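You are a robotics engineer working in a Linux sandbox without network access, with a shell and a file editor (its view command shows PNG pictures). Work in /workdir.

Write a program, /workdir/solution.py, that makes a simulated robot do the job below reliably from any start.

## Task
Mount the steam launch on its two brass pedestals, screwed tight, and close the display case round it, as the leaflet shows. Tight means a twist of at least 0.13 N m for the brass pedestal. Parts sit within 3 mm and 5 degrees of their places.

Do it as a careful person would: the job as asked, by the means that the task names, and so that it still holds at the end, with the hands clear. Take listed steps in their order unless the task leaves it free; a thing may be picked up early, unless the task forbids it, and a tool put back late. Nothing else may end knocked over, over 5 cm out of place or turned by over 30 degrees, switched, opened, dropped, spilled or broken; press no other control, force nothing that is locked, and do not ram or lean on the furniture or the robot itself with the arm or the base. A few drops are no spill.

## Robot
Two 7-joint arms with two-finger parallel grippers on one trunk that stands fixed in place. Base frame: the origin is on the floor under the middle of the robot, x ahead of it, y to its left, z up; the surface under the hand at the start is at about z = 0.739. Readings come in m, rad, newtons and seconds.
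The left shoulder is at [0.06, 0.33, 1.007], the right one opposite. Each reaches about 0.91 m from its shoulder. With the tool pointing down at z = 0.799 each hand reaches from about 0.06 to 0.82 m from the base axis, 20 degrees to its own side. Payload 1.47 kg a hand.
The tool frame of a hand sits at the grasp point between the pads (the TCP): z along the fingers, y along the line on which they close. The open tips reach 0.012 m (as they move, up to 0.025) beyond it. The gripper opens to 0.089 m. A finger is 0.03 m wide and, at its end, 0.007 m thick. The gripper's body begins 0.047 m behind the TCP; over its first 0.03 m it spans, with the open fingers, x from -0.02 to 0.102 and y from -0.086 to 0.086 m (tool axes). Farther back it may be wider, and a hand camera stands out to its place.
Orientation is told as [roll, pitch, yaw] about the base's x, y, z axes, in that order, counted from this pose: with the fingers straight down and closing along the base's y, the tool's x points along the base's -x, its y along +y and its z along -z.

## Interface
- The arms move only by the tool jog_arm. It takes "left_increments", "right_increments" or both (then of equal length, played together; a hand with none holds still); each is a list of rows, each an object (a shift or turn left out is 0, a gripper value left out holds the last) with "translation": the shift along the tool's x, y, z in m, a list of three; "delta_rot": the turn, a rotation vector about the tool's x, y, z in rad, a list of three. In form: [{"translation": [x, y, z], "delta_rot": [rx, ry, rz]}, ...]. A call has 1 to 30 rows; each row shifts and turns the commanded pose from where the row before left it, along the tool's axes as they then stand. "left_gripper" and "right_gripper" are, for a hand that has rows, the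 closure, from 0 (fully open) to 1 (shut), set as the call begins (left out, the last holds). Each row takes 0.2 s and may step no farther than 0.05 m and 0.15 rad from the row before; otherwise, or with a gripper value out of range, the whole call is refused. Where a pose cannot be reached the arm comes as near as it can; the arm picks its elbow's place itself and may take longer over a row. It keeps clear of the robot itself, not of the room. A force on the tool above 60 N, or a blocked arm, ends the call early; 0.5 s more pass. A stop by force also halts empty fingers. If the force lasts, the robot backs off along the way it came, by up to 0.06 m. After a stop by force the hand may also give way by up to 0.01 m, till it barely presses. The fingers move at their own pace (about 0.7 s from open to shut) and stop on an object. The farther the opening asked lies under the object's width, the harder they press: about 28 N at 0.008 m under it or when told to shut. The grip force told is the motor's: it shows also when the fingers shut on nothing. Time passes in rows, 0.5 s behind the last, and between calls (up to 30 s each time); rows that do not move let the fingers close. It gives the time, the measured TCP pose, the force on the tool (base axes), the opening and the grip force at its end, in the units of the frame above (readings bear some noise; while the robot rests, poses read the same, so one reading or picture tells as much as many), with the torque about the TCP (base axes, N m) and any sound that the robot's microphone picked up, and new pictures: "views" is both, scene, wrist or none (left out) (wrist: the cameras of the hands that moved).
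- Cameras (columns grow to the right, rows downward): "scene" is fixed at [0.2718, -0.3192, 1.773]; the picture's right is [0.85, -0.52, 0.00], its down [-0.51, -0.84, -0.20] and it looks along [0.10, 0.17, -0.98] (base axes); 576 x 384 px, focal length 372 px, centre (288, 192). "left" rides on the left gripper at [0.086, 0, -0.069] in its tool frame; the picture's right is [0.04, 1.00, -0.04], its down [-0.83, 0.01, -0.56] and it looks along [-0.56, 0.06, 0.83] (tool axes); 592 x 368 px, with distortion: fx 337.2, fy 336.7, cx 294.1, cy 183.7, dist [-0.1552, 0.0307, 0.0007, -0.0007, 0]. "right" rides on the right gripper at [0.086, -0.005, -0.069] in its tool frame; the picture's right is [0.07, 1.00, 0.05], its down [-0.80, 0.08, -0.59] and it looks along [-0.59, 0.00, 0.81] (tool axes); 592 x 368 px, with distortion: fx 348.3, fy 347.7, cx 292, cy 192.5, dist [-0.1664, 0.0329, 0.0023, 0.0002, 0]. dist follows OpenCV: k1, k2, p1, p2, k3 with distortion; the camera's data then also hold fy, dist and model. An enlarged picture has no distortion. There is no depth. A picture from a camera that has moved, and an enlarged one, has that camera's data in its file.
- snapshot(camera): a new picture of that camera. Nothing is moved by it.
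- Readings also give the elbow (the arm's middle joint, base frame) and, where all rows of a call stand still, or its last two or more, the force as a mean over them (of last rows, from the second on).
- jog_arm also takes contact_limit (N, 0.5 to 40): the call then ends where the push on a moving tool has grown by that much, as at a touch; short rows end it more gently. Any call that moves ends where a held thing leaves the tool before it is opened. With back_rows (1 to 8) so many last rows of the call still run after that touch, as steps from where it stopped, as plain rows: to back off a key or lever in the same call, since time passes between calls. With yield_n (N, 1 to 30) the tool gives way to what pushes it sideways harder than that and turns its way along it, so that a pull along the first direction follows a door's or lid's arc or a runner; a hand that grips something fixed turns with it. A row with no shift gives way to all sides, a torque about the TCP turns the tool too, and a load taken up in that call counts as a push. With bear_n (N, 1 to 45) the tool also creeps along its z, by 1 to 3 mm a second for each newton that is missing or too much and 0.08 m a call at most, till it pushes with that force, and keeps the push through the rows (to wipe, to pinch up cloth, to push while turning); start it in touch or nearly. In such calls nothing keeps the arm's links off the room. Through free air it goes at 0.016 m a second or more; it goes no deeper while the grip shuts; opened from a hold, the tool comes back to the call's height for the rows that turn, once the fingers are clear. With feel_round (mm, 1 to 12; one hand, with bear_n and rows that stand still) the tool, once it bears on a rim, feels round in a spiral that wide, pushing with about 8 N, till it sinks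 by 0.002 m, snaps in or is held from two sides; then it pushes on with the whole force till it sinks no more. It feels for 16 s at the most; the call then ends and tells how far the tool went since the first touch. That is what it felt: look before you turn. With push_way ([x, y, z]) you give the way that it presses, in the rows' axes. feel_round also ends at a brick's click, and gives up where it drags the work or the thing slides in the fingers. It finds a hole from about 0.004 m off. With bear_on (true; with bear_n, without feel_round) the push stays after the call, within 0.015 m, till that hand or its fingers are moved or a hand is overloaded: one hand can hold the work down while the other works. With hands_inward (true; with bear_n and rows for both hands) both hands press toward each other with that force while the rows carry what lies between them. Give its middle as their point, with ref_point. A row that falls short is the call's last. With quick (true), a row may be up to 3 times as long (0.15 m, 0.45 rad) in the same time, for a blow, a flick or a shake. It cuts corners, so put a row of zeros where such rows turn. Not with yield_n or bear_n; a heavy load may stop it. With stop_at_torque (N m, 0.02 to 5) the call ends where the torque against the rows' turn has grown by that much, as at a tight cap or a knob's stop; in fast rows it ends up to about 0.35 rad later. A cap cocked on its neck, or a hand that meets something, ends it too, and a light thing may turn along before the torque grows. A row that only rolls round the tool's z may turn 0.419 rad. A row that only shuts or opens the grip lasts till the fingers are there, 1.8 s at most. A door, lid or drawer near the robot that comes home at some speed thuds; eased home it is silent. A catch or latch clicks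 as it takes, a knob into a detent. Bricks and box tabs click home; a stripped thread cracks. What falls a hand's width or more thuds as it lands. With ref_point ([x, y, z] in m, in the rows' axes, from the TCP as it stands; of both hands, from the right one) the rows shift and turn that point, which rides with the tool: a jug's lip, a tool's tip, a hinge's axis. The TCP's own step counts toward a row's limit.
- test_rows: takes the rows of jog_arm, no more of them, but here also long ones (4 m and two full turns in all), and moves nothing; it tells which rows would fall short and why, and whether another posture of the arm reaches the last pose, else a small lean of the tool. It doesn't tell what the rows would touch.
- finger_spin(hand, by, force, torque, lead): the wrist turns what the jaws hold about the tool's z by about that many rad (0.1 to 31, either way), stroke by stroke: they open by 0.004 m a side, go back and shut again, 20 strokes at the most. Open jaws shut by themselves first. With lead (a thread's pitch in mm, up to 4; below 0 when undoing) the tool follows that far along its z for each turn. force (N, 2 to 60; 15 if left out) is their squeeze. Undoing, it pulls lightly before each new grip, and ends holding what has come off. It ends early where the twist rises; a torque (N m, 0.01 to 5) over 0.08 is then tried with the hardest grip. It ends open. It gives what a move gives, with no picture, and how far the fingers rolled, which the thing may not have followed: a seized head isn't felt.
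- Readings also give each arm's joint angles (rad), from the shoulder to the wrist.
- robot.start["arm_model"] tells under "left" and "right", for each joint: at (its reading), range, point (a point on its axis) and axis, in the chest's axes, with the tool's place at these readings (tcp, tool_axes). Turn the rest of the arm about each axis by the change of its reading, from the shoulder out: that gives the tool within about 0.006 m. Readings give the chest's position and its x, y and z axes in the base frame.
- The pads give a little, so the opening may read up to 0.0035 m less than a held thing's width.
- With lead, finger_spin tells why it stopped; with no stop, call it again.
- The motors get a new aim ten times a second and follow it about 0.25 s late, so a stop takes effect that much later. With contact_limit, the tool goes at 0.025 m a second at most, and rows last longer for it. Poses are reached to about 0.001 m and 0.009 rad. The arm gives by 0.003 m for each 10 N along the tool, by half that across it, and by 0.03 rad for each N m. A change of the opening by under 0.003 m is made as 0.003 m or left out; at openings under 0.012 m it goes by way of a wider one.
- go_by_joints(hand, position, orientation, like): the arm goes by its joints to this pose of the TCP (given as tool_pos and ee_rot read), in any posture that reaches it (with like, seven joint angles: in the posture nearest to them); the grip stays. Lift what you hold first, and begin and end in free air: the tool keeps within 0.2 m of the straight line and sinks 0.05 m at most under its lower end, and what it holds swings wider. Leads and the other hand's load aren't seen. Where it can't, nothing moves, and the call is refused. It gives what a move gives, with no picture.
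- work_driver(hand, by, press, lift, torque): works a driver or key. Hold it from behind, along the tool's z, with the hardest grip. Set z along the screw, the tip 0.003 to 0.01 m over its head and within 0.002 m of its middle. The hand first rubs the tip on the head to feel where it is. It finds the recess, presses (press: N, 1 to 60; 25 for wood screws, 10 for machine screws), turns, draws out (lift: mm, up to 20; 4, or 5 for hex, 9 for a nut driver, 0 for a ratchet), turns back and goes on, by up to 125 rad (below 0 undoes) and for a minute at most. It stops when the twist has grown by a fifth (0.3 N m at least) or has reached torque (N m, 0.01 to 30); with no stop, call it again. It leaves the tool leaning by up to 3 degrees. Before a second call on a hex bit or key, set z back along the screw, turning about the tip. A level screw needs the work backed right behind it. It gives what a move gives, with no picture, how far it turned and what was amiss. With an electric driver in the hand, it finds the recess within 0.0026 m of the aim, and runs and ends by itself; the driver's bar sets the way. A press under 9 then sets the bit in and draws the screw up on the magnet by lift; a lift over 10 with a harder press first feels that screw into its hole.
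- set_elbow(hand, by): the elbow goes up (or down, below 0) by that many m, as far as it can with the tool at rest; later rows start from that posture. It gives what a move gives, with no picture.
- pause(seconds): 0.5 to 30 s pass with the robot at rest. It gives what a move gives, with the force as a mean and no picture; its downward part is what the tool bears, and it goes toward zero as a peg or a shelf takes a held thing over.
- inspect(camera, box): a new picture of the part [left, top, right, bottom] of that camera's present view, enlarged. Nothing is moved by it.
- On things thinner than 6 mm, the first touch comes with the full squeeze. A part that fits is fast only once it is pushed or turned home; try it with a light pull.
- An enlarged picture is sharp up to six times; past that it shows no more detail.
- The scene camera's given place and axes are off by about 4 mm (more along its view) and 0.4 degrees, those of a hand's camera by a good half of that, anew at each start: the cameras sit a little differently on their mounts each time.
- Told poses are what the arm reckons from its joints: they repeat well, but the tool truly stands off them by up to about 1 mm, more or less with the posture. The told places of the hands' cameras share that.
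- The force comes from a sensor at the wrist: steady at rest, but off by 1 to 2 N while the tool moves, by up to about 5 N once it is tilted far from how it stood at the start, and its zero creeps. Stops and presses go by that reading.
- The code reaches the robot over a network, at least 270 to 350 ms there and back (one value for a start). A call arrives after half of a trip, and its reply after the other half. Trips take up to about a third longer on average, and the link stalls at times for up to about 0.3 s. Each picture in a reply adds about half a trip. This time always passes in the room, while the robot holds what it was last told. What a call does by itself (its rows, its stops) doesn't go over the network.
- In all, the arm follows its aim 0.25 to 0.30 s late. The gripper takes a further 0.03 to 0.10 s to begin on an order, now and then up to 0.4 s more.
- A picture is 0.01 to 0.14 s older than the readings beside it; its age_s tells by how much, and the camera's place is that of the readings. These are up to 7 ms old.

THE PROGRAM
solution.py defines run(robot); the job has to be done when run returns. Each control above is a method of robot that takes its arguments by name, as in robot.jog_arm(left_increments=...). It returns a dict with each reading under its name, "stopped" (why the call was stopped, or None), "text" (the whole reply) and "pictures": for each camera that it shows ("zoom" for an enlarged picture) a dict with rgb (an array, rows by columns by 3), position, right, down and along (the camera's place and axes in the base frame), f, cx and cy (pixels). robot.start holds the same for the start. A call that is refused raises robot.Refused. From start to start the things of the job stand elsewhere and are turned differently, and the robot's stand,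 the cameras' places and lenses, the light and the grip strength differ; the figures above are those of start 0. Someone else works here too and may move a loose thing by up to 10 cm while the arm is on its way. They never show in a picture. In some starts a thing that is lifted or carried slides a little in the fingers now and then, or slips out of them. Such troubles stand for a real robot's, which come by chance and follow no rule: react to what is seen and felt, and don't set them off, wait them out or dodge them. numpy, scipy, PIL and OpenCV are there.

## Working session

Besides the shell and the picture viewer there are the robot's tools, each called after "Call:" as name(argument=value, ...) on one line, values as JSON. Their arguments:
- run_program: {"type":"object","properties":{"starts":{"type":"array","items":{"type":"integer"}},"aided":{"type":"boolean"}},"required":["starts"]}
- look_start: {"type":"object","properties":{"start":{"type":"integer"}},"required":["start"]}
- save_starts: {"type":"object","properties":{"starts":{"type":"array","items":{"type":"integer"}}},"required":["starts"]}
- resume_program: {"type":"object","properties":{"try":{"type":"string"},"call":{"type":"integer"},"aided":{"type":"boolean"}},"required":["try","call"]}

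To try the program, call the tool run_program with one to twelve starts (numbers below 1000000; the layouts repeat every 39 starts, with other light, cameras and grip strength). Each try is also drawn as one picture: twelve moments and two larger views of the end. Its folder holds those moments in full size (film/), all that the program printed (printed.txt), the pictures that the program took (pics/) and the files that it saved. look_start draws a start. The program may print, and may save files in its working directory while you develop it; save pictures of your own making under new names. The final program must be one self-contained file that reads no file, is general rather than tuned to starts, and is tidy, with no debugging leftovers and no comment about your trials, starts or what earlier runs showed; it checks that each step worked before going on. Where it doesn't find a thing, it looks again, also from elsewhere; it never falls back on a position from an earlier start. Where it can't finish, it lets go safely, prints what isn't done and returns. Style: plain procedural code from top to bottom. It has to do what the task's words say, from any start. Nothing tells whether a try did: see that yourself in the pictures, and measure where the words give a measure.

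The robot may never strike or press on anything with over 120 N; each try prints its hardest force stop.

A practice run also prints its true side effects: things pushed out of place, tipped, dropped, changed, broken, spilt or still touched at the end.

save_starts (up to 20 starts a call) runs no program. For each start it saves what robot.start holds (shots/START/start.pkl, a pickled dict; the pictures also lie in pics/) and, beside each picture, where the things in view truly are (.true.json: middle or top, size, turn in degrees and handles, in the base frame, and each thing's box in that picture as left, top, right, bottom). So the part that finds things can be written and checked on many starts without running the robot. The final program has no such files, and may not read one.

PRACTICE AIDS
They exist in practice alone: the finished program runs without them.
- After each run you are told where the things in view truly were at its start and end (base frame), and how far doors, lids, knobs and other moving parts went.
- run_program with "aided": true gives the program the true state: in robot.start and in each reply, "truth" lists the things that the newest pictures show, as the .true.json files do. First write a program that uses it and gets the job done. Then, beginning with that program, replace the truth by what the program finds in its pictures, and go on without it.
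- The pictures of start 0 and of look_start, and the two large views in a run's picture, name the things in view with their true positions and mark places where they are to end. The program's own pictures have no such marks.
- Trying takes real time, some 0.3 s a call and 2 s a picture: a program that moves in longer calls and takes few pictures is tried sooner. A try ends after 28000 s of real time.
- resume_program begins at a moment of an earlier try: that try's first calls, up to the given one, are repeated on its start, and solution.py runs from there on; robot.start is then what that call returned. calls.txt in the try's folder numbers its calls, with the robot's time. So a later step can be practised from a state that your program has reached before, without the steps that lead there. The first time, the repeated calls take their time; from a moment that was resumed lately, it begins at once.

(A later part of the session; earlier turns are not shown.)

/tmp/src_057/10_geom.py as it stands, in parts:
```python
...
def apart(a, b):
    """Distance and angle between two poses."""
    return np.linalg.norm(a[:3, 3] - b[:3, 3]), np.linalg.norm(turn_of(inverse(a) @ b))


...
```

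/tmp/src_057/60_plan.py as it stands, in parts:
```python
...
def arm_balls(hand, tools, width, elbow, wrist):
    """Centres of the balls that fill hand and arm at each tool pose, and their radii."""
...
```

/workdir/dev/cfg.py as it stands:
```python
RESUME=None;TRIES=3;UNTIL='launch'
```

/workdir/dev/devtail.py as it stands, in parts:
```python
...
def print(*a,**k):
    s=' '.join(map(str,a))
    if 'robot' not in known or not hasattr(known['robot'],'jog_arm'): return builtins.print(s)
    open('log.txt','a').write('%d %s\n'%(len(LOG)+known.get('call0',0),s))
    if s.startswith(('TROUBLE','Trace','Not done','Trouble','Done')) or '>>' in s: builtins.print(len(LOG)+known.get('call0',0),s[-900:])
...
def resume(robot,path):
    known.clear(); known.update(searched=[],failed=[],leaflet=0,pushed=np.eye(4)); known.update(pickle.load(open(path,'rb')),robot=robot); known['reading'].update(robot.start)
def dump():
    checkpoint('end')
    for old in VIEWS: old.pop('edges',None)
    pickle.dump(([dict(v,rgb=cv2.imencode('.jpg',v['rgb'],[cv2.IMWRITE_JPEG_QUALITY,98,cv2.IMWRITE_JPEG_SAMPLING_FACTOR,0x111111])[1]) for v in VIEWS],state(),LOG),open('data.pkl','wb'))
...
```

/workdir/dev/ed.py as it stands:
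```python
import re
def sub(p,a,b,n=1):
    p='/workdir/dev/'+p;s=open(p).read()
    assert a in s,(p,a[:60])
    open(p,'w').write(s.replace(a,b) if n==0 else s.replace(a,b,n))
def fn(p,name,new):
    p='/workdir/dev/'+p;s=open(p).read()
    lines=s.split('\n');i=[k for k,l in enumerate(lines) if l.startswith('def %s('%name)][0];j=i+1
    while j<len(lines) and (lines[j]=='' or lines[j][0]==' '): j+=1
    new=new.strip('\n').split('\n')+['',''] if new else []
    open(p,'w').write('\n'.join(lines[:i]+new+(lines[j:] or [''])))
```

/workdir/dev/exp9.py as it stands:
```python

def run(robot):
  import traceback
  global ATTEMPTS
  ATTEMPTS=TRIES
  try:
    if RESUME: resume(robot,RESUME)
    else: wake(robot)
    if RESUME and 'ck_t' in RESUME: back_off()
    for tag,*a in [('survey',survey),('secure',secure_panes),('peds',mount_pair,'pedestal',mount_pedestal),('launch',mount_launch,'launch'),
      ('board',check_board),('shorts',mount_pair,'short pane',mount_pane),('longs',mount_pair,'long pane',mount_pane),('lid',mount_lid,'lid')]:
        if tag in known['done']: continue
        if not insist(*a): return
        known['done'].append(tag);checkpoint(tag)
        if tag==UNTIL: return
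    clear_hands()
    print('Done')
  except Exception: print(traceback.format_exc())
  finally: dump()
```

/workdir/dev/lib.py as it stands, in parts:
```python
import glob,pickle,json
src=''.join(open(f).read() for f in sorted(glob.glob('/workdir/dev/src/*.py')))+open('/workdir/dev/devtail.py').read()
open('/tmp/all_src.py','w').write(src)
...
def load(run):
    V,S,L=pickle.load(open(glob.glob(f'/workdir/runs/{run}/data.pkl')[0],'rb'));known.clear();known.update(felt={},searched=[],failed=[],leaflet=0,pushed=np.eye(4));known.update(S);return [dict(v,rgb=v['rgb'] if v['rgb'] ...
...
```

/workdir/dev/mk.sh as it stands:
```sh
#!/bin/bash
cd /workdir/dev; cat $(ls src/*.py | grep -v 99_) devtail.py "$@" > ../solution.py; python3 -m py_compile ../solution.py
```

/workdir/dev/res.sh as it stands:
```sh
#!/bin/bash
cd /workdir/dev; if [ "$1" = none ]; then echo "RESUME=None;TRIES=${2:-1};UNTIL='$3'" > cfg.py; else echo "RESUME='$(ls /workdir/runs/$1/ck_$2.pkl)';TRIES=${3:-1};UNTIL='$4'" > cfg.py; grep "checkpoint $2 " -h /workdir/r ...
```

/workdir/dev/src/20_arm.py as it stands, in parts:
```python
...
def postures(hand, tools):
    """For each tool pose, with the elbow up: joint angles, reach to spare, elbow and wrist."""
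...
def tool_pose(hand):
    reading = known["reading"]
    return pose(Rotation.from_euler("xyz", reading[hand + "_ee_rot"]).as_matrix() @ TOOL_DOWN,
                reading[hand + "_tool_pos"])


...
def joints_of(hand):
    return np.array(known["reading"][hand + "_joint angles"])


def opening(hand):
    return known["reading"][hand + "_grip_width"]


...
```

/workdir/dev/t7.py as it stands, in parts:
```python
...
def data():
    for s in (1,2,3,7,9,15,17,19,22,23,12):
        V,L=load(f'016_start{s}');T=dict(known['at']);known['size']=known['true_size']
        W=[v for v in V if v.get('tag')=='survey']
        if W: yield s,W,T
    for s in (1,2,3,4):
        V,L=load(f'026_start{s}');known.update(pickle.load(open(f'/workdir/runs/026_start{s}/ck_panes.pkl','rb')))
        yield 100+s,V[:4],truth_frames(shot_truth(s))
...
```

Call:
resume_program(try="058_start172", call=94, aided=true)

```text
start 172: the program ran to its end; ended at 256 s after 0 calls; force stops 0; side effects: pedestal is still touched; picture: runs/061_start172/film.png
truly, at the start (base frame, m): display case base middle [0.54, 0.021, 0.829], turned -81.0 degrees; model steam launch middle [0.313, 0.068, 0.8], turned 87.0 degrees; display case lid middle [0.517, -0.329, 0.777], turned 161.0 degrees; long pane middle [0.429, 0.331, 0.822], turned 11.0 degrees; short pane middle [0.512, 0.264, 0.822], turned 11.0 degrees; long pane middle [0.436, 0.297, 0.822], turned 11.0 degrees; short pane middle [0.519, 0.228, 0.822], turned 11.0 degrees; brass pedestal middle [0.448, -0.11, 0.773], turned 109.0 degrees; brass pedestal middle [0.4, -0.146, 0.776], turned 127.0 degrees; display case project board middle [0.473, 0.006, 0.765], turned -79.0 degrees; display case leaflet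 middle [0.784, 0.01, 0.881], turned -77.0 degrees
truly, at the end (base frame, m): display case base middle [0.54, 0.022, 0.829], turned -83.0 degrees; model steam launch middle [0.273, 0.061, 0.771], turned 100.0 degrees; display case lid middle [0.517, -0.337, 0.777], turned 161.0 degrees; long pane middle [0.436, 0.311, 0.822], turned 10.0 degrees; short pane middle [0.519, 0.243, 0.822], turned 10.0 degrees; long pane middle [0.443, 0.276, 0.822], turned 10.0 degrees; short pane middle [0.525, 0.208, 0.822], turned 10.0 degrees; brass pedestal middle [0.453, -0.127, 0.772], turned 72.0 degrees; brass pedestal middle [0.546, -0.022, 0.798], turned -30.0 degrees; display case project board middle [0.476, -0.012, 0.765], turned -80.0 degrees; display case leaflet middle [0.784, 0.01, 0.881], turned -77.0 degrees; blue club t-shirt middle [0.617, 0.587, 0.788], its own corners (two of the hem, then the upper outer ends) [[0.608, 0.668, 0.754], [0.638, 0.595, 0.754], [0.522, 0.555, 0.754], [0.679, 0.659, 0.756]], the middle of its top edge [0.579, 0.488, 0.754], 17% lying open; laundry basket middle [0.605, 0.594, 0.795], turned -171.0 degrees
['time_s: 255.8', 'right_tool_pos: [0.5458, -0.0221, 0.8086]', 'right_ee_rot: [0.002, 0.004, -1.843]', 'right_contact_force: [-0.7, 1.8, 0.2]', 'right_wrist_torque: [0.03, 0.0, -0.1]', 'right_grip_width: 0.0245', 'right_grasp_force: 27.8', 'right_joint angles: [0.689, 0.541, -0.141, 1.784, 0.101, 0.82, -0.799]', 'right_elbow: [0.216, -0.2109, 1.2312]', "right joints allow a turn about the tool's z of: [4.363, -2.793]", 'head pan, tilt: [-0.168, 0.986]', 'stopped in row 18 (right hand): the torque grew by the amount asked; the commanded pose is now the measured one']
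```

Call:
resume_program(try="058_start172", call=93, aided=true)

```text
start 172: the program ran to its end; ended at 250 s after 0 calls; force stops 0; side effects: the hand isn't clear of plinth; picture: runs/062_start172/film.png
truly, at the start (base frame, m): display case base middle [0.54, 0.021, 0.829], turned -81.0 degrees; model steam launch middle [0.313, 0.068, 0.8], turned 87.0 degrees; display case lid middle [0.517, -0.329, 0.777], turned 161.0 degrees; long pane middle [0.429, 0.331, 0.822], turned 11.0 degrees; short pane middle [0.512, 0.264, 0.822], turned 11.0 degrees; long pane middle [0.436, 0.297, 0.822], turned 11.0 degrees; short pane middle [0.519, 0.228, 0.822], turned 11.0 degrees; brass pedestal middle [0.448, -0.11, 0.773], turned 109.0 degrees; brass pedestal middle [0.4, -0.146, 0.776], turned 127.0 degrees; display case project board middle [0.473, 0.006, 0.765], turned -79.0 degrees; display case leaflet middle [0.784, 0.01, 0.881], turned -77.0 degrees
truly, at the end (base frame, m): display case base middle [0.54, 0.021, 0.829], turned -82.0 degrees; model steam launch middle [0.313, 0.068, 0.8], turned 87.0 degrees; display case lid middle [0.517, -0.329, 0.777], turned 161.0 degrees; long pane middle [0.429, 0.331, 0.822], turned 11.0 degrees; short pane middle [0.512, 0.264, 0.822], turned 11.0 degrees; long pane middle [0.436, 0.297, 0.822], turned 11.0 degrees; short pane middle [0.519, 0.228, 0.822], turned 11.0 degrees; brass pedestal middle [0.448, -0.11, 0.773], turned 109.0 degrees; brass pedestal middle [0.546, -0.022, 0.798], turned 86.0 degrees; display case project board middle [0.473, 0.006, 0.765], turned -79.0 degrees; display case leaflet middle [0.784, 0.01, 0.881], turned -77.0 degrees; blue club t-shirt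 middle [0.617, 0.587, 0.788], its own corners (two of the hem, then the upper outer ends) [[0.608, 0.668, 0.754], [0.638, 0.595, 0.754], [0.522, 0.555, 0.754], [0.679, 0.659, 0.756]], the middle of its top edge [0.579, 0.488, 0.754], 17% lying open; laundry basket middle [0.605, 0.594, 0.795], turned -171.0 degrees
['time_s: 250.3', 'right_tool_pos: [0.5456, -0.0231, 0.8089]', 'right_ee_rot: [0.002, 0.0, 0.192]', 'right_contact_force: [0.0, 0.2, 0.1]', 'right_wrist_torque: [-0.03, 0.03, -0.01]', 'right_grip_width: 0.0352', 'right_grasp_force: 0.0', 'right_joint angles: [0.363, 0.548, 0.229, 1.784, -0.157, 0.827, -2.669]', 'right_elbow: [0.239, -0.2489, 1.2312]', "right joints allow a turn about the tool's z of: [6.283, -0.873]", 'head pan, tilt: [-0.168, 0.986]']
```

```bash
cd /workdir/dev && grep -E "^[0-9]+ +board 0\.[0-9]+ 0\.[0-9]+ " ../runs/0[45]*/log.txt | sed 's/.*runs.//;s/.log.txt//;s/\[ */[/g;s/  */ /g' | awk '{x=substr($5,2)+0; y=$6+0; if (x*x+y*y>16) print}' | head -20; ./r <<'E'
for f in sorted(glob.glob('/workdir/runs/*/data.pkl')):
    try: V,S,L=pickle.load(open(f,'rb'))
    except Exception as e: continue
    run=f.split('/')[-2];prev=None;out=[];n=0
    for i,(c,x,r) in enumerate(L):
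        if not r.get('truth'): continue
        T={(t['name'],round(t['centre'][1],1) if 'pane' in t['name'] else 0):np.array(t['centre']) for t in r['truth'] if t['name'] in('display case project board','model steam launch','display case lid','display case base')}
        if prev and 'stop_at_torque' in x:
            n+=bool(r['stopped'])
            d={k[0][-5:]:int(1000*np.linalg.norm(T[k]-prev[k])) for k in T if k in prev and np.linalg.norm(T[k]-prev[k])>0.0019}
            if d: out.append((i+1,bool(r['stopped']),d))
        prev=T
    if n: print(run,n,out,end='; ')
E
```

```text
044_start24:263 board 0.92 0.92 [-1.27 -18.12 0. ] mm [-0. 0. -11.6] mrad
050_start134:298 board 0.6 0.94 [17.53 1.82 0. ] mm [-0. 0. -11.2] mrad
051_start141:299 board 0.93 0.93 [-3.68 -23.86 0. ] mm [-0. 0. -16.1] mrad
013_start16 1 []
014_start16 1 []
020_start0 1 []
022_start0 1 []
023_start0 1 []
027_start8 2 [(175, False, {' base': 2}), (178, False, {' base': 1})]
054_start148 2 []
054_start149 2 []
054_start150 2 []
054_start151 2 []
054_start152 2 [(151, False, {' base': 2})]
054_start153 2 []
054_start154 2 []
054_start155 2 [(102, False, {' base': 2}), (105, False, {' base': 3})]
054_start156 2 []
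054_start157 2 []
054_start158 2 []
054_start159 2 []
059_start172 2 []
```

```bash
cd /workdir/dev && for r in 044_start24 050_start134 051_start141; do echo == $r; grep -E "stroke False|stop:|Trouble|measure (launch|pedestal 2)|hunt launch" ../runs/$r/log.txt | awk '$1<300' | sed 's/  */ /g' | cut -c1-170; grep -E " tight " ../runs/$r/log.txt | awk '{printf "%s:%s ",$1,$3}'; echo; done
```

```text
== 044_start24

== 050_start134
14 hunt launch 0.31 [-178. 110. -6.] 0.98
51 hunt launch 0.34 [-181. 110. -12.] 0.98
122 stroke False [0.02 0.16 1.1 ] mm [ -2.6 0.7 2645.2] mrad [-0.2 0.7 0.8] -0.08 0.0248
144 measure pedestal 2 right 0.93 err [ 1.1 0.3 -0.9] -0.005
169 measure pedestal 2 right 0.88 err [-0.1 0. -0.8] 1.0
199 stroke False [-0.45 0.45 0.1 ] mm [ -0.7 -2.6 2585. ] mrad [0.7 1.8 0.9] -0.08 0.0248
221 measure launch right 0.88 err [0.1 0.1 0.3] 1.0
239 Trouble: the base has moved
247 Trouble: the right hand was stopped on its way
265 measure launch left 0.94 err [0.1 0.1 0.4] 0.684
128:0.1 129:0.15 130:0.14 131:0.15 132:0.12 133:0.29 205:0.1 206:0.11 207:0.11 208:0.13 209:0.12 210:0.13 211:0.29 
== 051_start141
15 hunt launch 0.38 [-107. 106. -2.] 1.0
54 hunt launch 0.38 [-97. 102. 2.] 1.0
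130 [130] stop: stopped in row 2 (right hand): the force on the tool passed its limit at 60 N (the readings are from after the stop); the commanded pose is now the me
130 stroke False [0.11 1.4 0.6 ] mm [-10. -0.1 24. ] mrad [-1.5 -1.7 0.3] 0.03 0.0237
145 stroke False [ 0.55 -0.39 0.3 ] mm [ -1.2 3.9 593. ] mrad [0.1 0.1 0.1] -0.08 0.0237
167 measure pedestal 2 right 0.95 err [ 1. -0.7 -0. ] -0.236
188 measure pedestal 2 right 0.92 err [ 0.7 -0.1 -0.8] 1.0
200 Trouble: the fingers did not get hold of the pedestal 2
206 measure pedestal 2 left 0.93 err [ 0.2 -0.8 -0.1] 1.0
242 stroke False [0.32 0.39 0. ] mm [ 0.5 -2. 504.2] mrad [-0.5 -0.1 -0.9] -0.06 0.0237
265 measure launch right 0.93 err [ 1.1 0.2 -0.5] 0.567
136:0.04 137:0.03 138:0.03 139:0.02 151:0.13 152:0.14 153:0.15 154:0.16 155:0.16 156:0.16 157:0.32 248:0.12 249:0.13 250:0.14 251:0.15 252:0.16 253:0.16 254:0.16 255:0.28 
```

```bash
cd /workdir/dev && python3 - <<'E'
from ed import *
sub('devtail.py',"known['reading'].update(robot.start)\n","known['reading'].update(robot.start)\n    for h in HANDS:\n        if sum(apart(known['aim'][h],tool_pose(h)))>0.03: known['aim'][h]=tool_pose(h)\n")
E
./res.sh 059_start172 peds 1 launch
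```

```text
191 == checkpoint peds call 191 t 478.9 cpu 51 MB 226
```

Call:
resume_program(try="058_start172", call=210, aided=true)

```text
start 172: the program ran to its end; ended at 601 s after 16 calls; force stops 0; side effects: the hand isn't clear of launch; picture: runs/063_start172/film.png
truly, at the start (base frame, m): display case base middle [0.54, 0.021, 0.829], turned -81.0 degrees; model steam launch middle [0.313, 0.068, 0.8], turned 87.0 degrees; display case lid middle [0.517, -0.329, 0.777], turned 161.0 degrees; long pane middle [0.429, 0.331, 0.822], turned 11.0 degrees; short pane middle [0.512, 0.264, 0.822], turned 11.0 degrees; long pane middle [0.436, 0.297, 0.822], turned 11.0 degrees; short pane middle [0.519, 0.228, 0.822], turned 11.0 degrees; brass pedestal middle [0.448, -0.11, 0.773], turned 109.0 degrees; brass pedestal middle [0.4, -0.146, 0.776], turned 127.0 degrees; display case project board middle [0.473, 0.006, 0.765], turned -79.0 degrees; display case leaflet middle [0.784, 0.01, 0.881], turned -77.0 degrees
truly, at the end (base frame, m): display case base middle [0.54, 0.021, 0.829], turned -83.0 degrees; model steam launch middle [0.273, 0.061, 0.771], turned 100.0 degrees; display case lid middle [0.517, -0.337, 0.777], turned 161.0 degrees; long pane middle [0.437, 0.311, 0.822], turned 10.0 degrees; short pane middle [0.519, 0.243, 0.822], turned 10.0 degrees; long pane middle [0.443, 0.276, 0.822], turned 10.0 degrees; short pane middle [0.525, 0.208, 0.822], turned 10.0 degrees; brass pedestal middle [0.534, 0.065, 0.798], turned 139.0 degrees; brass pedestal middle [0.545, -0.022, 0.798], turned -48.0 degrees; display case project board middle [0.476, -0.012, 0.765], turned -80.0 degrees
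207    [16] >> left hand out of reach, approached as far as the arm can: row 4 (row 4: the arm would meet the robot's body; short by 0.004 m and 0.0 rad)
207 Trouble: the left hand was stopped on its way down
```

```bash
cd /workdir/dev && cat ../runs/063_start172/log.txt | cut -c1-250 | tail -20
```

```text
191    plan launch [('right', 0.0, 0.0), ('left', -0.0, 0.0), ('left', -1.0, 1.0)]
193    elbow right [-0.13 -0.65 -0.41  2.27 -0.24  1.48  2.7 ] [-0.71 -0.58  0.    2.28  0.01  1.44  2.43] 7.4 [-0.4 -0.4  0.7] mm [-1.  2.  0.] mrad
195    elbow right [-0.22  0.25  1.32  1.97 -0.34  1.28  2.93] [ 1.01  0.07  0.01  1.98 -0.1   1.23  2.74] 32.37 [ 0.26 -0.23 -0.46] mm [ 2.  1. -0.] mrad
199 measure launch right 0.88 err [-0.2 -0.3 -0.1] 0.215
199    plan launch [('left', -1.31, 1.17), ('right', -1.38, 1.17)]
203    elbow left [ 0.28 -0.42  0.8   2.62 -0.36  1.41 -0.2 ] [ 1.07 -0.29  0.04  2.6  -0.55  1.53  0.01] 10.54 [-0.3  -0.16  0.25] mm [ 2.4  0.4 -1.2] mrad
205    glance launch [0.84] [0.45 0.31 0.05] mm [ 0. -0. -0.] mrad err [-0.4  0.1 -0.4]
207    [16] >> left hand out of reach, approached as far as the arm can: row 4 (row 4: the arm would meet the robot's body; short by 0.004 m and 0.0 rad)
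207 Trouble: the left hand was stopped on its way down
207 == checkpoint t207 call 207 t 601.3 cpu 5 MB 124
207 == checkpoint end call 207 t 601.3 cpu 5 MB 124
```

```bash
cd /workdir/dev && ./r <<'E'
V,L=load('063_start172')
T=tool_pose('left');print(T, joints_of('left'), known['reading']['left_elbow'])
c,r=arm_balls('left',T[None],opening('left'),*postures('left',T[None])[2:]);c=c[0]
for i in np.argsort(c[:,0]-r)[:10]: print(i-len(r),c[i].round(3),r[i])
print('low');
for i in np.argsort(c[:,2]-r+ (c[:,0]-r>0.24))[:5]: print(i-len(r),c[i].round(3),r[i])
print(postures('left',T))
E
```

```text
[[-0.3741 -0.1733  0.911   0.245 ]
 [-0.0716  0.9848  0.158   0.0146]
 [-0.9246 -0.0061 -0.3809  0.8109]
 [ 0.      0.      0.      1.    ]] [ 1.312  0.33   0.314  2.491 -1.281  1.361 -0.309] [0.0812, 0.1879, 1.2679]
-6 [-0.022  0.194  1.27 ] 0.09
-11 [ 0.02  -0.024  0.905] 0.05
-8 [0.028 0.051 0.956] 0.058
-5 [0.043 0.005 0.971] 0.065
-4 [0.045 0.051 1.046] 0.065
-3 [0.048 0.098 1.12 ] 0.065
-2 [0.05  0.144 1.195] 0.065
-1 [0.052 0.19  1.27 ] 0.065
-7 [ 0.057 -0.04   0.987] 0.058
-12 [ 0.058 -0.018  0.889] 0.048
low
-10 [ 0.138 -0.009  0.755] 0.026000000000000002
-9 [ 0.126 -0.009  0.791] 0.013000000000000001
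-36 [0.237 0.049 0.802] 0.006
-32 [0.228 0.05  0.808] 0.008
-33 [ 0.241 -0.024  0.808] 0.008
(array([[ 1.6238,  0.3134, -0.    ,  2.4957, -1.2306,  1.2737, -0.3327]]), array([0.3215]), array([[0.0525, 0.19  , 1.2695]]), array([[0.0427, 0.0052, 0.9711]]))
```

View /workdir/runs/063_start172/film.png

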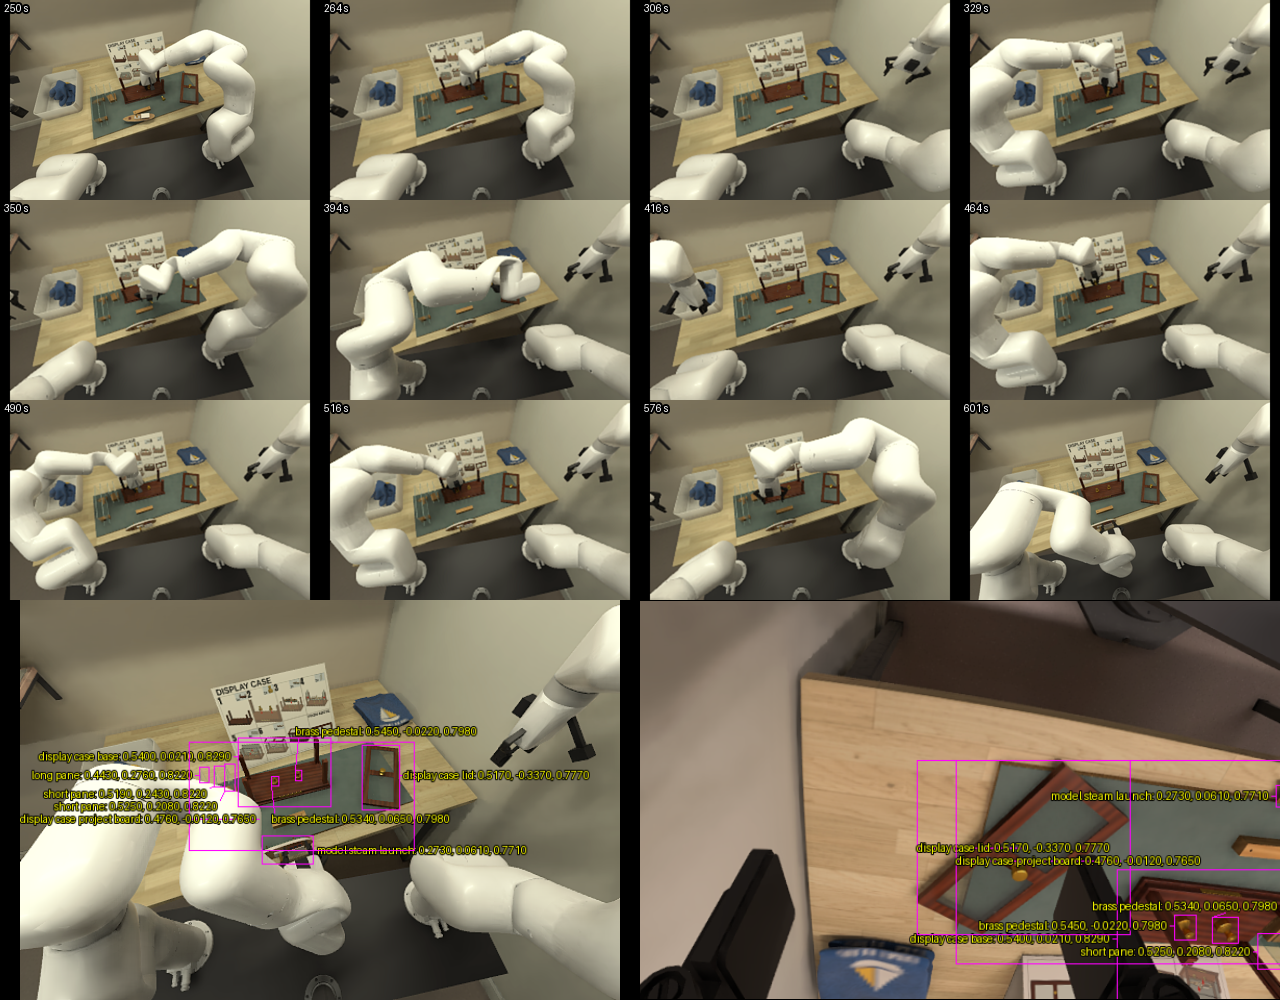

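```bash
cd /workdir/dev; ls; cat src/80_handle.py; cat src/35_things.py
```

```text
carries.py
cfg.py
common.py
devtail.py
drops.pkl
ed.py
exp1.py
exp10.py
exp11.py
exp12.py
exp13.py
exp14.py
exp2.py
exp3.py
exp4.py
exp5.py
exp6.py
exp7.py
exp8.py
exp9.py
exp_body.py
final.sh
ih_collect.py
ih_eval.py
ih_eval2.py
ih_rule.py
lg
lib.py
lib0.py
m1.py
m2.py
m3.py
m4.py
meas.py
mk.sh
mont.py
moves.py
paneset.py
panetest.py
pedset.py
pedtest.py
pedtest2.py
r
rep.pkl
res.sh
searchset.py
searchtest.py
shapes0.py
show.py
solution_058.keep
src
t1.py
t2.py
t3.py
t4.py
t5.py
t6.py
t7.py
t8.py
t9.py
undef.py


# ---------------------------------------------------------------- taking and placing

def holder(name):
    return next((hand for hand, held in known["held"].items() if held[0] == name), None)


def tool_for(hand, frame):
    """The tool pose that brings the held part to the frame."""
    return frame @ inverse(known["held"][hand][1])


def bottom_of(name, frame):
    return carry(frame, corners_of(name))[:, 2].min()


def take(hand, name, grip):
    """Come down on the part and grip it."""
    park(other(hand))
    frame = known["at"][name]
    tool, up = frame @ grip["tool"], way_out(frame, grip)
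    depths = (carry(frame, corners_of(name)) - carry(tool, tip_length(grip["open"]) * Z)) @ up
    rise = depths.max() + np.abs(up @ tool[:3, :2]) @ (0.015, grip["open"] / 2) + 0.012
    travel(hand, raised(tool, rise, up), grip["open"])
    freedom = np.r_[0.002 * np.abs(grip["across"]) + (0.02 if name in RACK else 0.2) * MM, 1e-4, 1e-4, 1e-4]
    in_sight = share_in_sight(hand, tool_pose(hand), name, carry(frame, outline_points(name))) > 0.4
    if in_sight and not glance(hand, name, freedom, least=0.4):
        known["failed"].append(tool)
        known["lost"].add(name)
        raise Trouble(f"the {name} has moved")
    tool = known["at"][name] @ grip["tool"]
    glide(hand, raised(tool, rise - 0.006, up))
    if lower(hand, rise - 0.006, 4, up=up) or over(tool_pose(hand), tool, up) < 0.003:
        set_fingers(hand, 0)
    print("   grip", name, hand, mm(opening(hand)), mm(grip["width"]), mm(grip["wedge"]), rel(tool, tool_pose(hand)), force(hand))  # DEV
    if abs(opening(hand) - grip["width"] - grip["wedge"] / 2) > 0.0015 + 0.1 * grip["width"] + grip["wedge"] / 2:
        known["failed"].append(tool)
        set_fingers(hand, grip["open"])
        move(hand, raised(tool, rise, up), 0.012)
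        raise Trouble(f"the fingers did not get hold of the {name}")
    pinch = inverse(tool_pose(hand)) @ tool @ shift(0.015 * Z)
    square = shift(-pinch[1, 3] * Y) @ turn_about(pinch[:3, 3], np.cross(pinch[:3, 1], Y))
    known["held"][hand] = name, square @ pinch @ inverse(grip["shut"] @ shift(0.015 * Z))
    known["width"], known["taken"][name] = grip["width"], known["at"][name]
    known["mounted"].pop(name, None)


def way_inward(hand, height):
    """Poses that raise the held part that high and bring it away from the table's edge; none if there is no room."""
    name, grip = known["held"][hand]
    start, table = known["aim"][hand], table_frame()
    points = np.r_[place(start @ grip, SKINS[kind_of(name)][0]), carry(start @ grip, corners_of(name))]
    wanted = min(-0.06 - carry(inverse(table), middle_of(name))[0], 0.09)
    for reach, aside, first in product(np.arange(wanted, 0.01, -0.015), (0, -0.7, 0.7), (0.25, 0.6, 1)):
        steps = np.linspace(first * height * Z, table[:3, :3] @ (reach, aside * reach, height), 14)
        tools = shift(steps) @ start
        gaps = distance_to(points + steps[:, None], things_but(name)).min(1)
        if np.all(np.minimum(gaps, room(hand, tools, opening(hand))) > np.linspace(0.005, 0.014, 14)):
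            print("   inward", name, mm(wanted), mm(reach), aside, first)  # DEV
            return line(start, tools[0], 0.012) + line(tools[0], tools[-1], 0.016)
    return []


def lift_off(hand, height=0.03):
    """Raise the part that was just gripped, first drawing it out from under anything that overhangs it."""
    name, grip = known["held"][hand]
    start, frame = known["aim"][hand], known["taken"][name]
    points = place(frame, SKINS[kind_of(name)][0][:250])

    def snag(draw):
        steps = np.r_[np.linspace(0 * draw, draw, 4), draw + np.outer(np.arange(0.01, 0.11, 0.01), Z)]
        gaps = np.minimum(distance_to(points + steps[:, None], things_but(name, "board")).min(1),
                          room(hand, shift(steps) @ start, opening(hand)))
        return np.sum(np.maximum(min(gaps[0], 0) - 0.003 - gaps, 0)) + 0.02 * np.linalg.norm(draw)

    if snag(0 * Z):
        draw = min((reach * (level(way) + 0.15 * Z) for reach in (0, 0.015, 0.035, 0.07)
                    for way in np.arange(0, 6.2, 0.4)), key=snag)
        print("   draw", mm(draw), snag(0 * Z), snag(draw))  # DEV
        move(hand, shift(draw) @ start, 0.005, contact_limit=12)
    height += max(0, bottom_of(name, frame) - bottom_of(name, start @ grip))
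    if path := name not in RACK and way_inward(hand, height):
        follow(hand, path)
    else:
        lift(hand, height, 0.008 if name in RACK else 0.012)
    known["lifted"] = known["aim"][hand]


def fetch(name, make_plan, rearrange):
    """Find the part and grip it as planned, rearranging it for as long as there is no plan. Gives the hand."""
    for _ in range(4):
        if name not in known["mounted"]:
            find(name, (make_plan(name) or [None])[0])
        if plan := make_plan(name):
            take(plan[0], name, plan[1])
            return plan[0]
        if not rearrange(name):
            break
    raise Trouble(f"there is no way to carry the {name}")


def bring(hand, tool):
    park(other(hand))
    travel(hand, within_reach(hand, tool)[0])


def note_hold(hand, frame, support):
    name = known["held"][hand][0]
    print("   in hand", name, round(support, 2), rel(known["at"][name], frame), err(name, frame))  # DEV
    if support < 0.55:
        raise Trouble(f"the {name} does not sit in the fingers as it should")
    known["at"][name], known["held"][hand] = frame, (name, inverse(tool_pose(hand)) @ frame)


def look_in_hand(hand):
    """Measure how the held part sits in the fingers: it may have slid down or swung between them."""
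    name = known["held"][hand][0]
    before, tool = known["at"][name], tool_pose(hand)
    view = close_up(hand, carry(raised(before, -0.003), outline_points(name)), 0.012)
    stride = 0.002 if name in PEDESTALS else 0.004
    swings = np.arange(0, 0.4, 2 * stride / np.ptp(corners_of(name), axis=0).max())
    frame, support = before, 0
    for swing, drop in product(np.outer(swings, (1, -1)).ravel()[1:], stride * np.arange(7)):
        guess = turn_about(carry(tool, 0.015 * Z), swing * tool[:3, 1]) @ raised(before, -drop)
        fitted = fit(name, guess, [view], 0.45 * stride, LOOSE)
        if fitted[1] > support + 0.02:
            frame, support = fitted
        if support > (0.7 if swing else 0.92):
            break
    note_hold(hand, frame, support)


def look_at_pane(hand, view):
    """Measure how the held pane has slid and swung between the fingers."""
    def clearness(frames):
        return edge_scores(pane_outlines(name, frames), [view], [edge_map(view)], 14).mean(-1)

    def judged(guess):
        frame, support = fit(name, guess, [view], 0.0018, (0.01, 1e-5, 0.01, 1e-5, 0.2, 1e-5))
        return frame, (support + clearness(frame)) / 2

    name, grip = known["held"][hand]
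    before, tips = known["at"][name], carry(inverse(grip), tip_length(0) * Z)
    best = judged(before)
    if best[1] < 0.85:
        slides = 0.002 * np.mgrid[-10:11, 0:1, -17:18].reshape(3, -1).T
        slides = shift(slides[distance_to(tips - slides, [(shape_of(name), np.eye(4))]) < 0.008])
        frames = np.array([before @ turn_about(tips, swing * Y) @ slides for swing in np.linspace(-0.6, 0.6, 71)])
        order = np.argsort([-clearness(some) for some in frames], axis=None)
        best = max(best, *map(judged, frames.reshape(-1, 4, 4)[order[:4]]), key=lambda found: found[1])
    note_hold(hand, *best)


def come_to_watch(hand):
    """A hand's own camera sees its pane only edge on, so the other hand comes to look at its face, if it can."""
    name = known["held"][hand][0]
    frame = known["at"][name]
    points = np.concatenate([carry(raised(frame, height), outline_points(name)) for height in (0, -0.04)])
    stand = best_view(other(hand), name, points, 0.28, 0.9, ways=[heading(side * frame[:3, 1]) for side in (-1, 1)])
    print("   watch", stand and (round(stand[1], 2), stand[0][:3, 3].round(2)))  # DEV
    if stand:
        travel(other(hand), stand[0], FULL_OPENING)


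def watch_pane(hand):
    """Measure, against the posts in the other hand's picture, how the pane sits in the fingers."""
    if not is_parked(other(hand)):
        name = known["held"][hand][0]
        view = close_up(other(hand), carry(raised(known["at"][name], -0.02), outline_points(name)), 0.04)
        base, support = fit("base", known["at"]["base"], [view], 0.002, (0.002,) * 3 + (0.004,) * 3)
        print("   watch base", round(support, 2), rel(known["at"]["base"], base))  # DEV
        if support > 0.55:
            view["told"] = known["at"]["base"] @ inverse(base) @ view["told"]
        look_at_pane(hand, view)


def check_base(hand):
    """Look at the base past the held part; through the lid's glass, few of its edges show."""
    before = known["at"]["base"]
    if not glance(hand, "base", CREEPING, SLIDING, least=0.33 if holder("lid") else 0.5):
        find("base", other(hand))
        park(other(hand))
    if np.any(np.greater(apart(before, known["at"]["base"]), (0.01, 0.07))):
        raise Trouble("the base has moved")


def let_go(hand, play, rise):
    relieve(hand)
    del known["held"][hand]
    set_fingers(hand, opening(hand) + play)
    glide(hand, raised(known["aim"][hand], rise), 0.02)


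def handiest(hand, goals, rise, costs=0):
    """Which of the frames the hand can best bring its part to."""
    tools = tool_for(hand, np.array(goals))
    return np.argmax(merit_of(hand, tools, opening(hand) + 0.012, rise=rise) - costs - 0.03 * effort(hand, tools))


def confirm(hand, name, goal):
    """Look whether a part that was let go sits at its goal in the case. Of a pane, only the upper rim shows well."""
    seat = inverse(known["at"]["base"]) @ goal
    known["at"][name] = goal
    views = look_round(hand, name, carry(goal, outline_points(name)), 0.28, (0.35, 0.65), 0.03)
    base, base_support = fit("base", known["at"]["base"], views, 0.003, SLIDING if name == "lid" else LEVEL)
    part, freedom = (kind_of(name) + " rim", (0.002, 0.002, 0.01, 1e-5, 0.02, 0.1)) if name in RACK else (name, LOOSE)
    known["at"][name], support = fit(part, base @ seat, views, 0.0015, freedom)
    print("confirm", name, round(base_support, 2), round(support, 2), rel(base @ seat, known["at"][name]))  # DEV
    known["lost"] |= {thing for thing, seen in (("base", base_support > 0.35), (name, support > 0.5)) if not seen}
    if known["lost"] & {"base", name} or not sits_at(name, base @ seat):
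        raise Trouble(f"the {name} does not sit in its place")
    base[2, 3] = known["at"]["base"][2, 3]
    known["at"].update({"base": base, name: base @ seat})
    known["mounted"][name] = seat


def height_over(name, goal):
    return over(known["at"][name], goal)


def feel_in(hand, goal, depth, offsets, look=look_in_hand):
    """Lower the held part from just over the depth above its goal till it enters, trying each offset (mm, mm, rad).

    A part that catches at one end swings in the fingers with hardly any force, so it is looked at each time.
    """
    name = known["held"][hand][0]
    look(hand)
    for x, y, yaw in offsets:
        mouth = raised(goal @ nudge((x * MM, y * MM, 0, 0, 0, yaw)), depth)
        glide(hand, raised(tool_for(hand, mouth), 0.005), 0.01)
        print("   over", rel(mouth, known["at"][name]))  # DEV
        lower(hand, 0.015, 4)
        look(hand)
        print("   feel", (x, y, yaw), rel(raised(goal, depth), known["at"][name]), force(hand), known["reading"][hand + "_wrist_torque"])  # DEV
        if height_over(name, mouth) < -min(0.006, 0.55 * depth) and apart(mouth, known["at"][name])[1] < 0.04:
            return
        glide(hand, raised(known["aim"][hand], mouth[2, 3] + 0.007 - bottom_of(name, known["at"][name])), 0.01)
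    raise Trouble(f"the {name} does not go in")


# The kit's parts in mm at nominal size; known["size"] scales them all alike.
# Base: x along its length, name plate toward -y. Launch: x toward the bow. z is up and 0 at the bottom.
FLOOR, POST_TOP, POST_X, POST_Y, STUD_X, STUD_TOP = 20.8, 132.7, 127.06, 49.32, 42.6, 30.2
FOOT_RADIUS, FOOT_HEIGHT, PEDESTAL_HEIGHT = 12.35, 10.5, 30.45
KEEL, DECK, BEAM, ROOF, FUNNEL_X = 13.5, 41.2, 45.0, 57.7, 9.45
PANE_LENGTH, PANE_HEIGHT, PANE_THICKNESS = {"short pane": 89.95, "long pane": 245.4}, 110.9, 2.88
LID_TOP, LID_REBATE, KNOB_RADIUS, KNOB_TOP = 11.2, 6.5, 10.4, 31.3
BOARD_THICKNESS, RACK_DEPTH = 11.5, 16.8
PITCH, FLAT = 0.8 * MM, np.pi / 6
PEDESTALS = {"pedestal 1": 1, "pedestal 2": -1}
RACK = {"long pane 1": (20, 282.2, 3.7), "long pane 2": (20, 316, 3.7),
        "short pane 1": (85.5, 202.5, 3.7), "short pane 2": (85.5, 236.3, 3.7)}
PARTS = (*PEDESTALS, "launch", *RACK, "lid")
WALL, LEAFLET = 630, 170


def base_shape():
    half, groove, back = 7.63, 1.67, 3.83
    post = [(half, half), (-half, half), (-half, groove), (-back, groove), (-back, -groove), (-half, -groove),
            (-half, -half), (-groove, -half), (-groove, -back), (groove, -back), (groove, -half), (half, -half)]
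    return ([slab(144, 66.3, 0, 8.4, "mahogany"), slab(138.6, 60.6, 8.4, FLOOR, "mahogany")]
            + [prism([(i * (POST_X + x), j * (POST_Y + y)) for x, y in post], FLOOR, POST_TOP, "mahogany")
               for i in (-1, 1) for j in (-1, 1)]
            + [turned(i * STUD_X, [(2.4, FLOOR), (2.4, STUD_TOP - 1.4), (1.45, STUD_TOP)], "steel", 16)
               for i in (-1, 1)])


def pedestal_shape():
    neck = [(8.55, 11.45), (5.68, 15.25), (5.12, 21), (6.17, 25.8), (7.6, 27.5), (7.6, PEDESTAL_HEIGHT)]
    return [turned(0, [(FOOT_RADIUS, 0), (FOOT_RADIUS, FOOT_HEIGHT), (11.4, 11.45)], "brass", 12),
            turned(0, neck, "brass", convex=False),
            turned(0, [(3.8, PEDESTAL_HEIGHT - 1), (3.8, PEDESTAL_HEIGHT)], "brass", 16),
            turned(0, [(2.8, 0), (2.8, 1)], "brass", 16)]


def launch_shape():
    along = [-1, -.98, -.93, -.84, -.72, -.55, -.3, 0, .25, .45, .62, .78, .9, .97, 1]
    breadth = [1.7, 6.4, 11.3, 15.65, 18.9, 21.3, 22.4, 22.5, 22.1, 20.65, 17.9, 13.5, 8.35, 3.6, 0.3]
    along, breadth = np.r_[along, along[::-1]], np.r_[np.negative(breadth), breadth[::-1]]
    lines = [np.c_[along * np.where(along < 0, stern, bow), breadth * share, np.full(len(along), z)]
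             for stern, bow, share, z in ((73, 82, 0.2, 15.9), (80, 88, 0.62, 20), (87.9, 91.9, 0.86, 27.3),
                                          (95.2, 95.2, 1, DECK))]
    return [loft(lines[:3], "green"), dict(loft(lines[2:], "white"), top="deck"),
            block((-75.8, 79.4), (-3.2, 3.2), (KEEL, 17), "green"),
            block((-62.3, -17.3), (-12.9, 12.9), (DECK, 56.1), "cabin"),
            block((-64.3, -15.25), (-14.45, 14.45), (56.1, ROOF), "white"),
            block((-9, 26.15), (-8.1, 8.1), (DECK, 48.1), "white"),
            block((45.55, 60.4), (-7.25, 7.25), (DECK, 44.4), "mahogany"),
            turned(FUNNEL_X, [(4.8, 48.1), (4.8, 73), (6.2, 76.8)], "brass", 16, convex=False),
            turned(77.8, [(2, DECK), (2, 47.3)], "brass", 8),
            *(turned(i * STUD_X, [(0.6, 0), (1.6, 2.5), (1.6, KEEL)], "brass", 8) for i in (-1, 1))]


def lid_shape():
    knob = [(8.3, LID_TOP), (8.3, 13), (4, 15.5), (4, 21), (KNOB_RADIUS, 22.6), (KNOB_RADIUS, 29.8), (8.9, KNOB_TOP)]
    bars = [block((-140.2, 140.2), (i * 43.4, i * 62.5), (0, LID_TOP), "mahogany") for i in (-1, 1)]
    bars += [block(xs, (-62.5, 62.5), (0, LID_TOP), "mahogany")
             for xs in ((-140.2, -121.2), (-11.4, 11.4), (121.2, 140.2))]
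    return [dict(slab(140.2, 62.5, 0, LID_TOP, "mahogany"), pieces=[bar["pieces"][0] for bar in bars]),
            turned(0, knob, "brass", convex=False),
            *(block((i * 11.4, i * 121.2), (-43.4, 43.4), (LID_TOP - 0.1, LID_TOP + 0.1), "window") for i in (-1, 1))]


def board_shape():
    """The felt with the launch's cradle and the three blocks of the rack."""
    blocks = [((-97.5, -75), (0, 112)), ((-69, -47), (275, 323)), ((86, 106), (275, 323)), ((58, 114), (195, 244))]
    return [slab(156.4, 369.5, -BOARD_THICKNESS, 0, "felt"), *(block(xs, ys, (0, 20.5), "oak") for xs, ys in blocks)]


def surroundings_shape():
    """Round the board: the table, the space in which the laundry may stand, the wall and the leaflet's space."""
    leaflet = [[(x, -340, z), (480, -340, z), (480, 340, z), (x, 340, z)] for x, z in ((LEAFLET, -12), (275, 260))]
    return [block((-260, 900), (-900, 900), (-60, -BOARD_THICKNESS), "table"),
            block((-100, 600), (395, 900), (-12, 90), "white"),
            block((-1000, 900), (-900, -WALL), (-60, 1200), "wall"), loft(leaflet, "white")]


SURROUNDINGS = surroundings_shape()
SHAPES = {"base": base_shape(), "pedestal": pedestal_shape(), "launch": launch_shape(), "lid": lid_shape(),
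          "board": board_shape(),
          **{kind + part: [slab(length / 2, PANE_THICKNESS / 2, low, PANE_HEIGHT, "glass")]
             for kind, length in PANE_LENGTH.items() for part, low in (("", 0), (" rim", PANE_HEIGHT - 0.01))}}


def kind_of(name):
    return name.rstrip(" 12")


def shape_of(name):
    return SHAPES[kind_of(name)]


def corners_of(name):
    return np.concatenate([solid["rings"].reshape(-1, 3) for solid in shape_of(name)]) * known["size"]


def sized(millimetres):
    return np.asarray(millimetres, float) * MM * known["size"]


def spot(frame, millimetres):
    """A point of a part, given in its nominal mm, in the base frame."""
    return carry(frame, sized(millimetres))


def place(frame, points):
    """Points of a shape, at the parts' present size, in the base frame."""
    return carry(frame, np.asarray(points) * known["size"])


def middle_of(name):
    corners = corners_of(name)
    return carry(known["at"][name], (corners.min(0) + corners.max(0)) / 2)


def things_but(*names, view=None):
    """Shapes and frames of the other things; with a view, what was held is where it was then."""
    frames = {**known["at"], **(view or {}).get("held", {})}
    return [(shape_of(name), frame) for name, frame in frames.items() if name not in names]




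def clutter(name):
    """All that stands on the felt, but for this part."""
    return things_but(name, "board") + [(SHAPES["board"][1:], known["at"]["board"])]


def table_frame():
    """Where the board lay at first."""
    return inverse(known["pushed"]) @ known["at"]["board"]


def surroundings():
    """The leaflet's space begins farther back once a part has been found lying in it."""
    return [(SURROUNDINGS[:-1], table_frame()), (SURROUNDINGS[-1:], table_frame() @ shift(known["leaflet"] * X))]


def in_base(x, y, z, yaw=0.0):
    return known["at"]["base"] @ shift(sized((x, y, z))) @ turn(yaw * Z)


def launch_goal():
    return in_base(0, 0, FLOOR + PEDESTAL_HEIGHT - KEEL)


def lid_goals():
    return [in_base(0, 0, POST_TOP - LID_REBATE, yaw) for yaw in (0, np.pi)]


def rack_slot(name):
    return known["at"]["board"] @ shift(sized(RACK[name]))


def rack_frames(name):
    """The ways in which a pane can stand in its slot of the rack; a short one also stands on its side."""
    half, height = sized((PANE_LENGTH[kind_of(name)] / 2, PANE_HEIGHT))
    on_side = [shift(half * Z) @ turn(side * np.pi / 2 * Y) @ shift(-height / 2 * Z) for side in (-1, 1)]
    return [rack_slot(name) @ turn(yaw * Z) @ way for way in [np.eye(4)] + on_side * ("short" in name)
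            for yaw in (0, np.pi)]


def racked(name):
    slot = inverse(rack_slot(name))
    return abs(carry(slot, middle_of(name))[1]) < 0.005 and abs((slot @ known["at"][name])[1, 1]) > np.cos(0.06)


def slot_frames(name, sides=(-1, 1)):
    """For each of the case's sides, the two ways round in which a pane can stand there."""
    if "short" in name:
        return [in_base(side * POST_X, 0, FLOOR, yaw) for side in sides for yaw in (np.pi / 2, -np.pi / 2)]
    return [in_base(0, side * POST_Y, FLOOR, yaw) for side in sides for yaw in (0, np.pi)]


def sits_at(name, goal):
    return np.all(np.less(apart(goal, known["at"][name]), (0.0028, 0.05)))


def slots_of(name):
    """The side of the case in whose grooves a pane stands, as a list: empty if there is none."""
    return [side for side in (-1, 1) if any(sits_at(name, frame) for frame in slot_frames(name, [side]))]




def twin_of(name):
    return next(part for part in PARTS if part != name and kind_of(part) == kind_of(name))


def free_sides(name):
    return [side for side in (-1, 1) if side not in slots_of(twin_of(name))]
```

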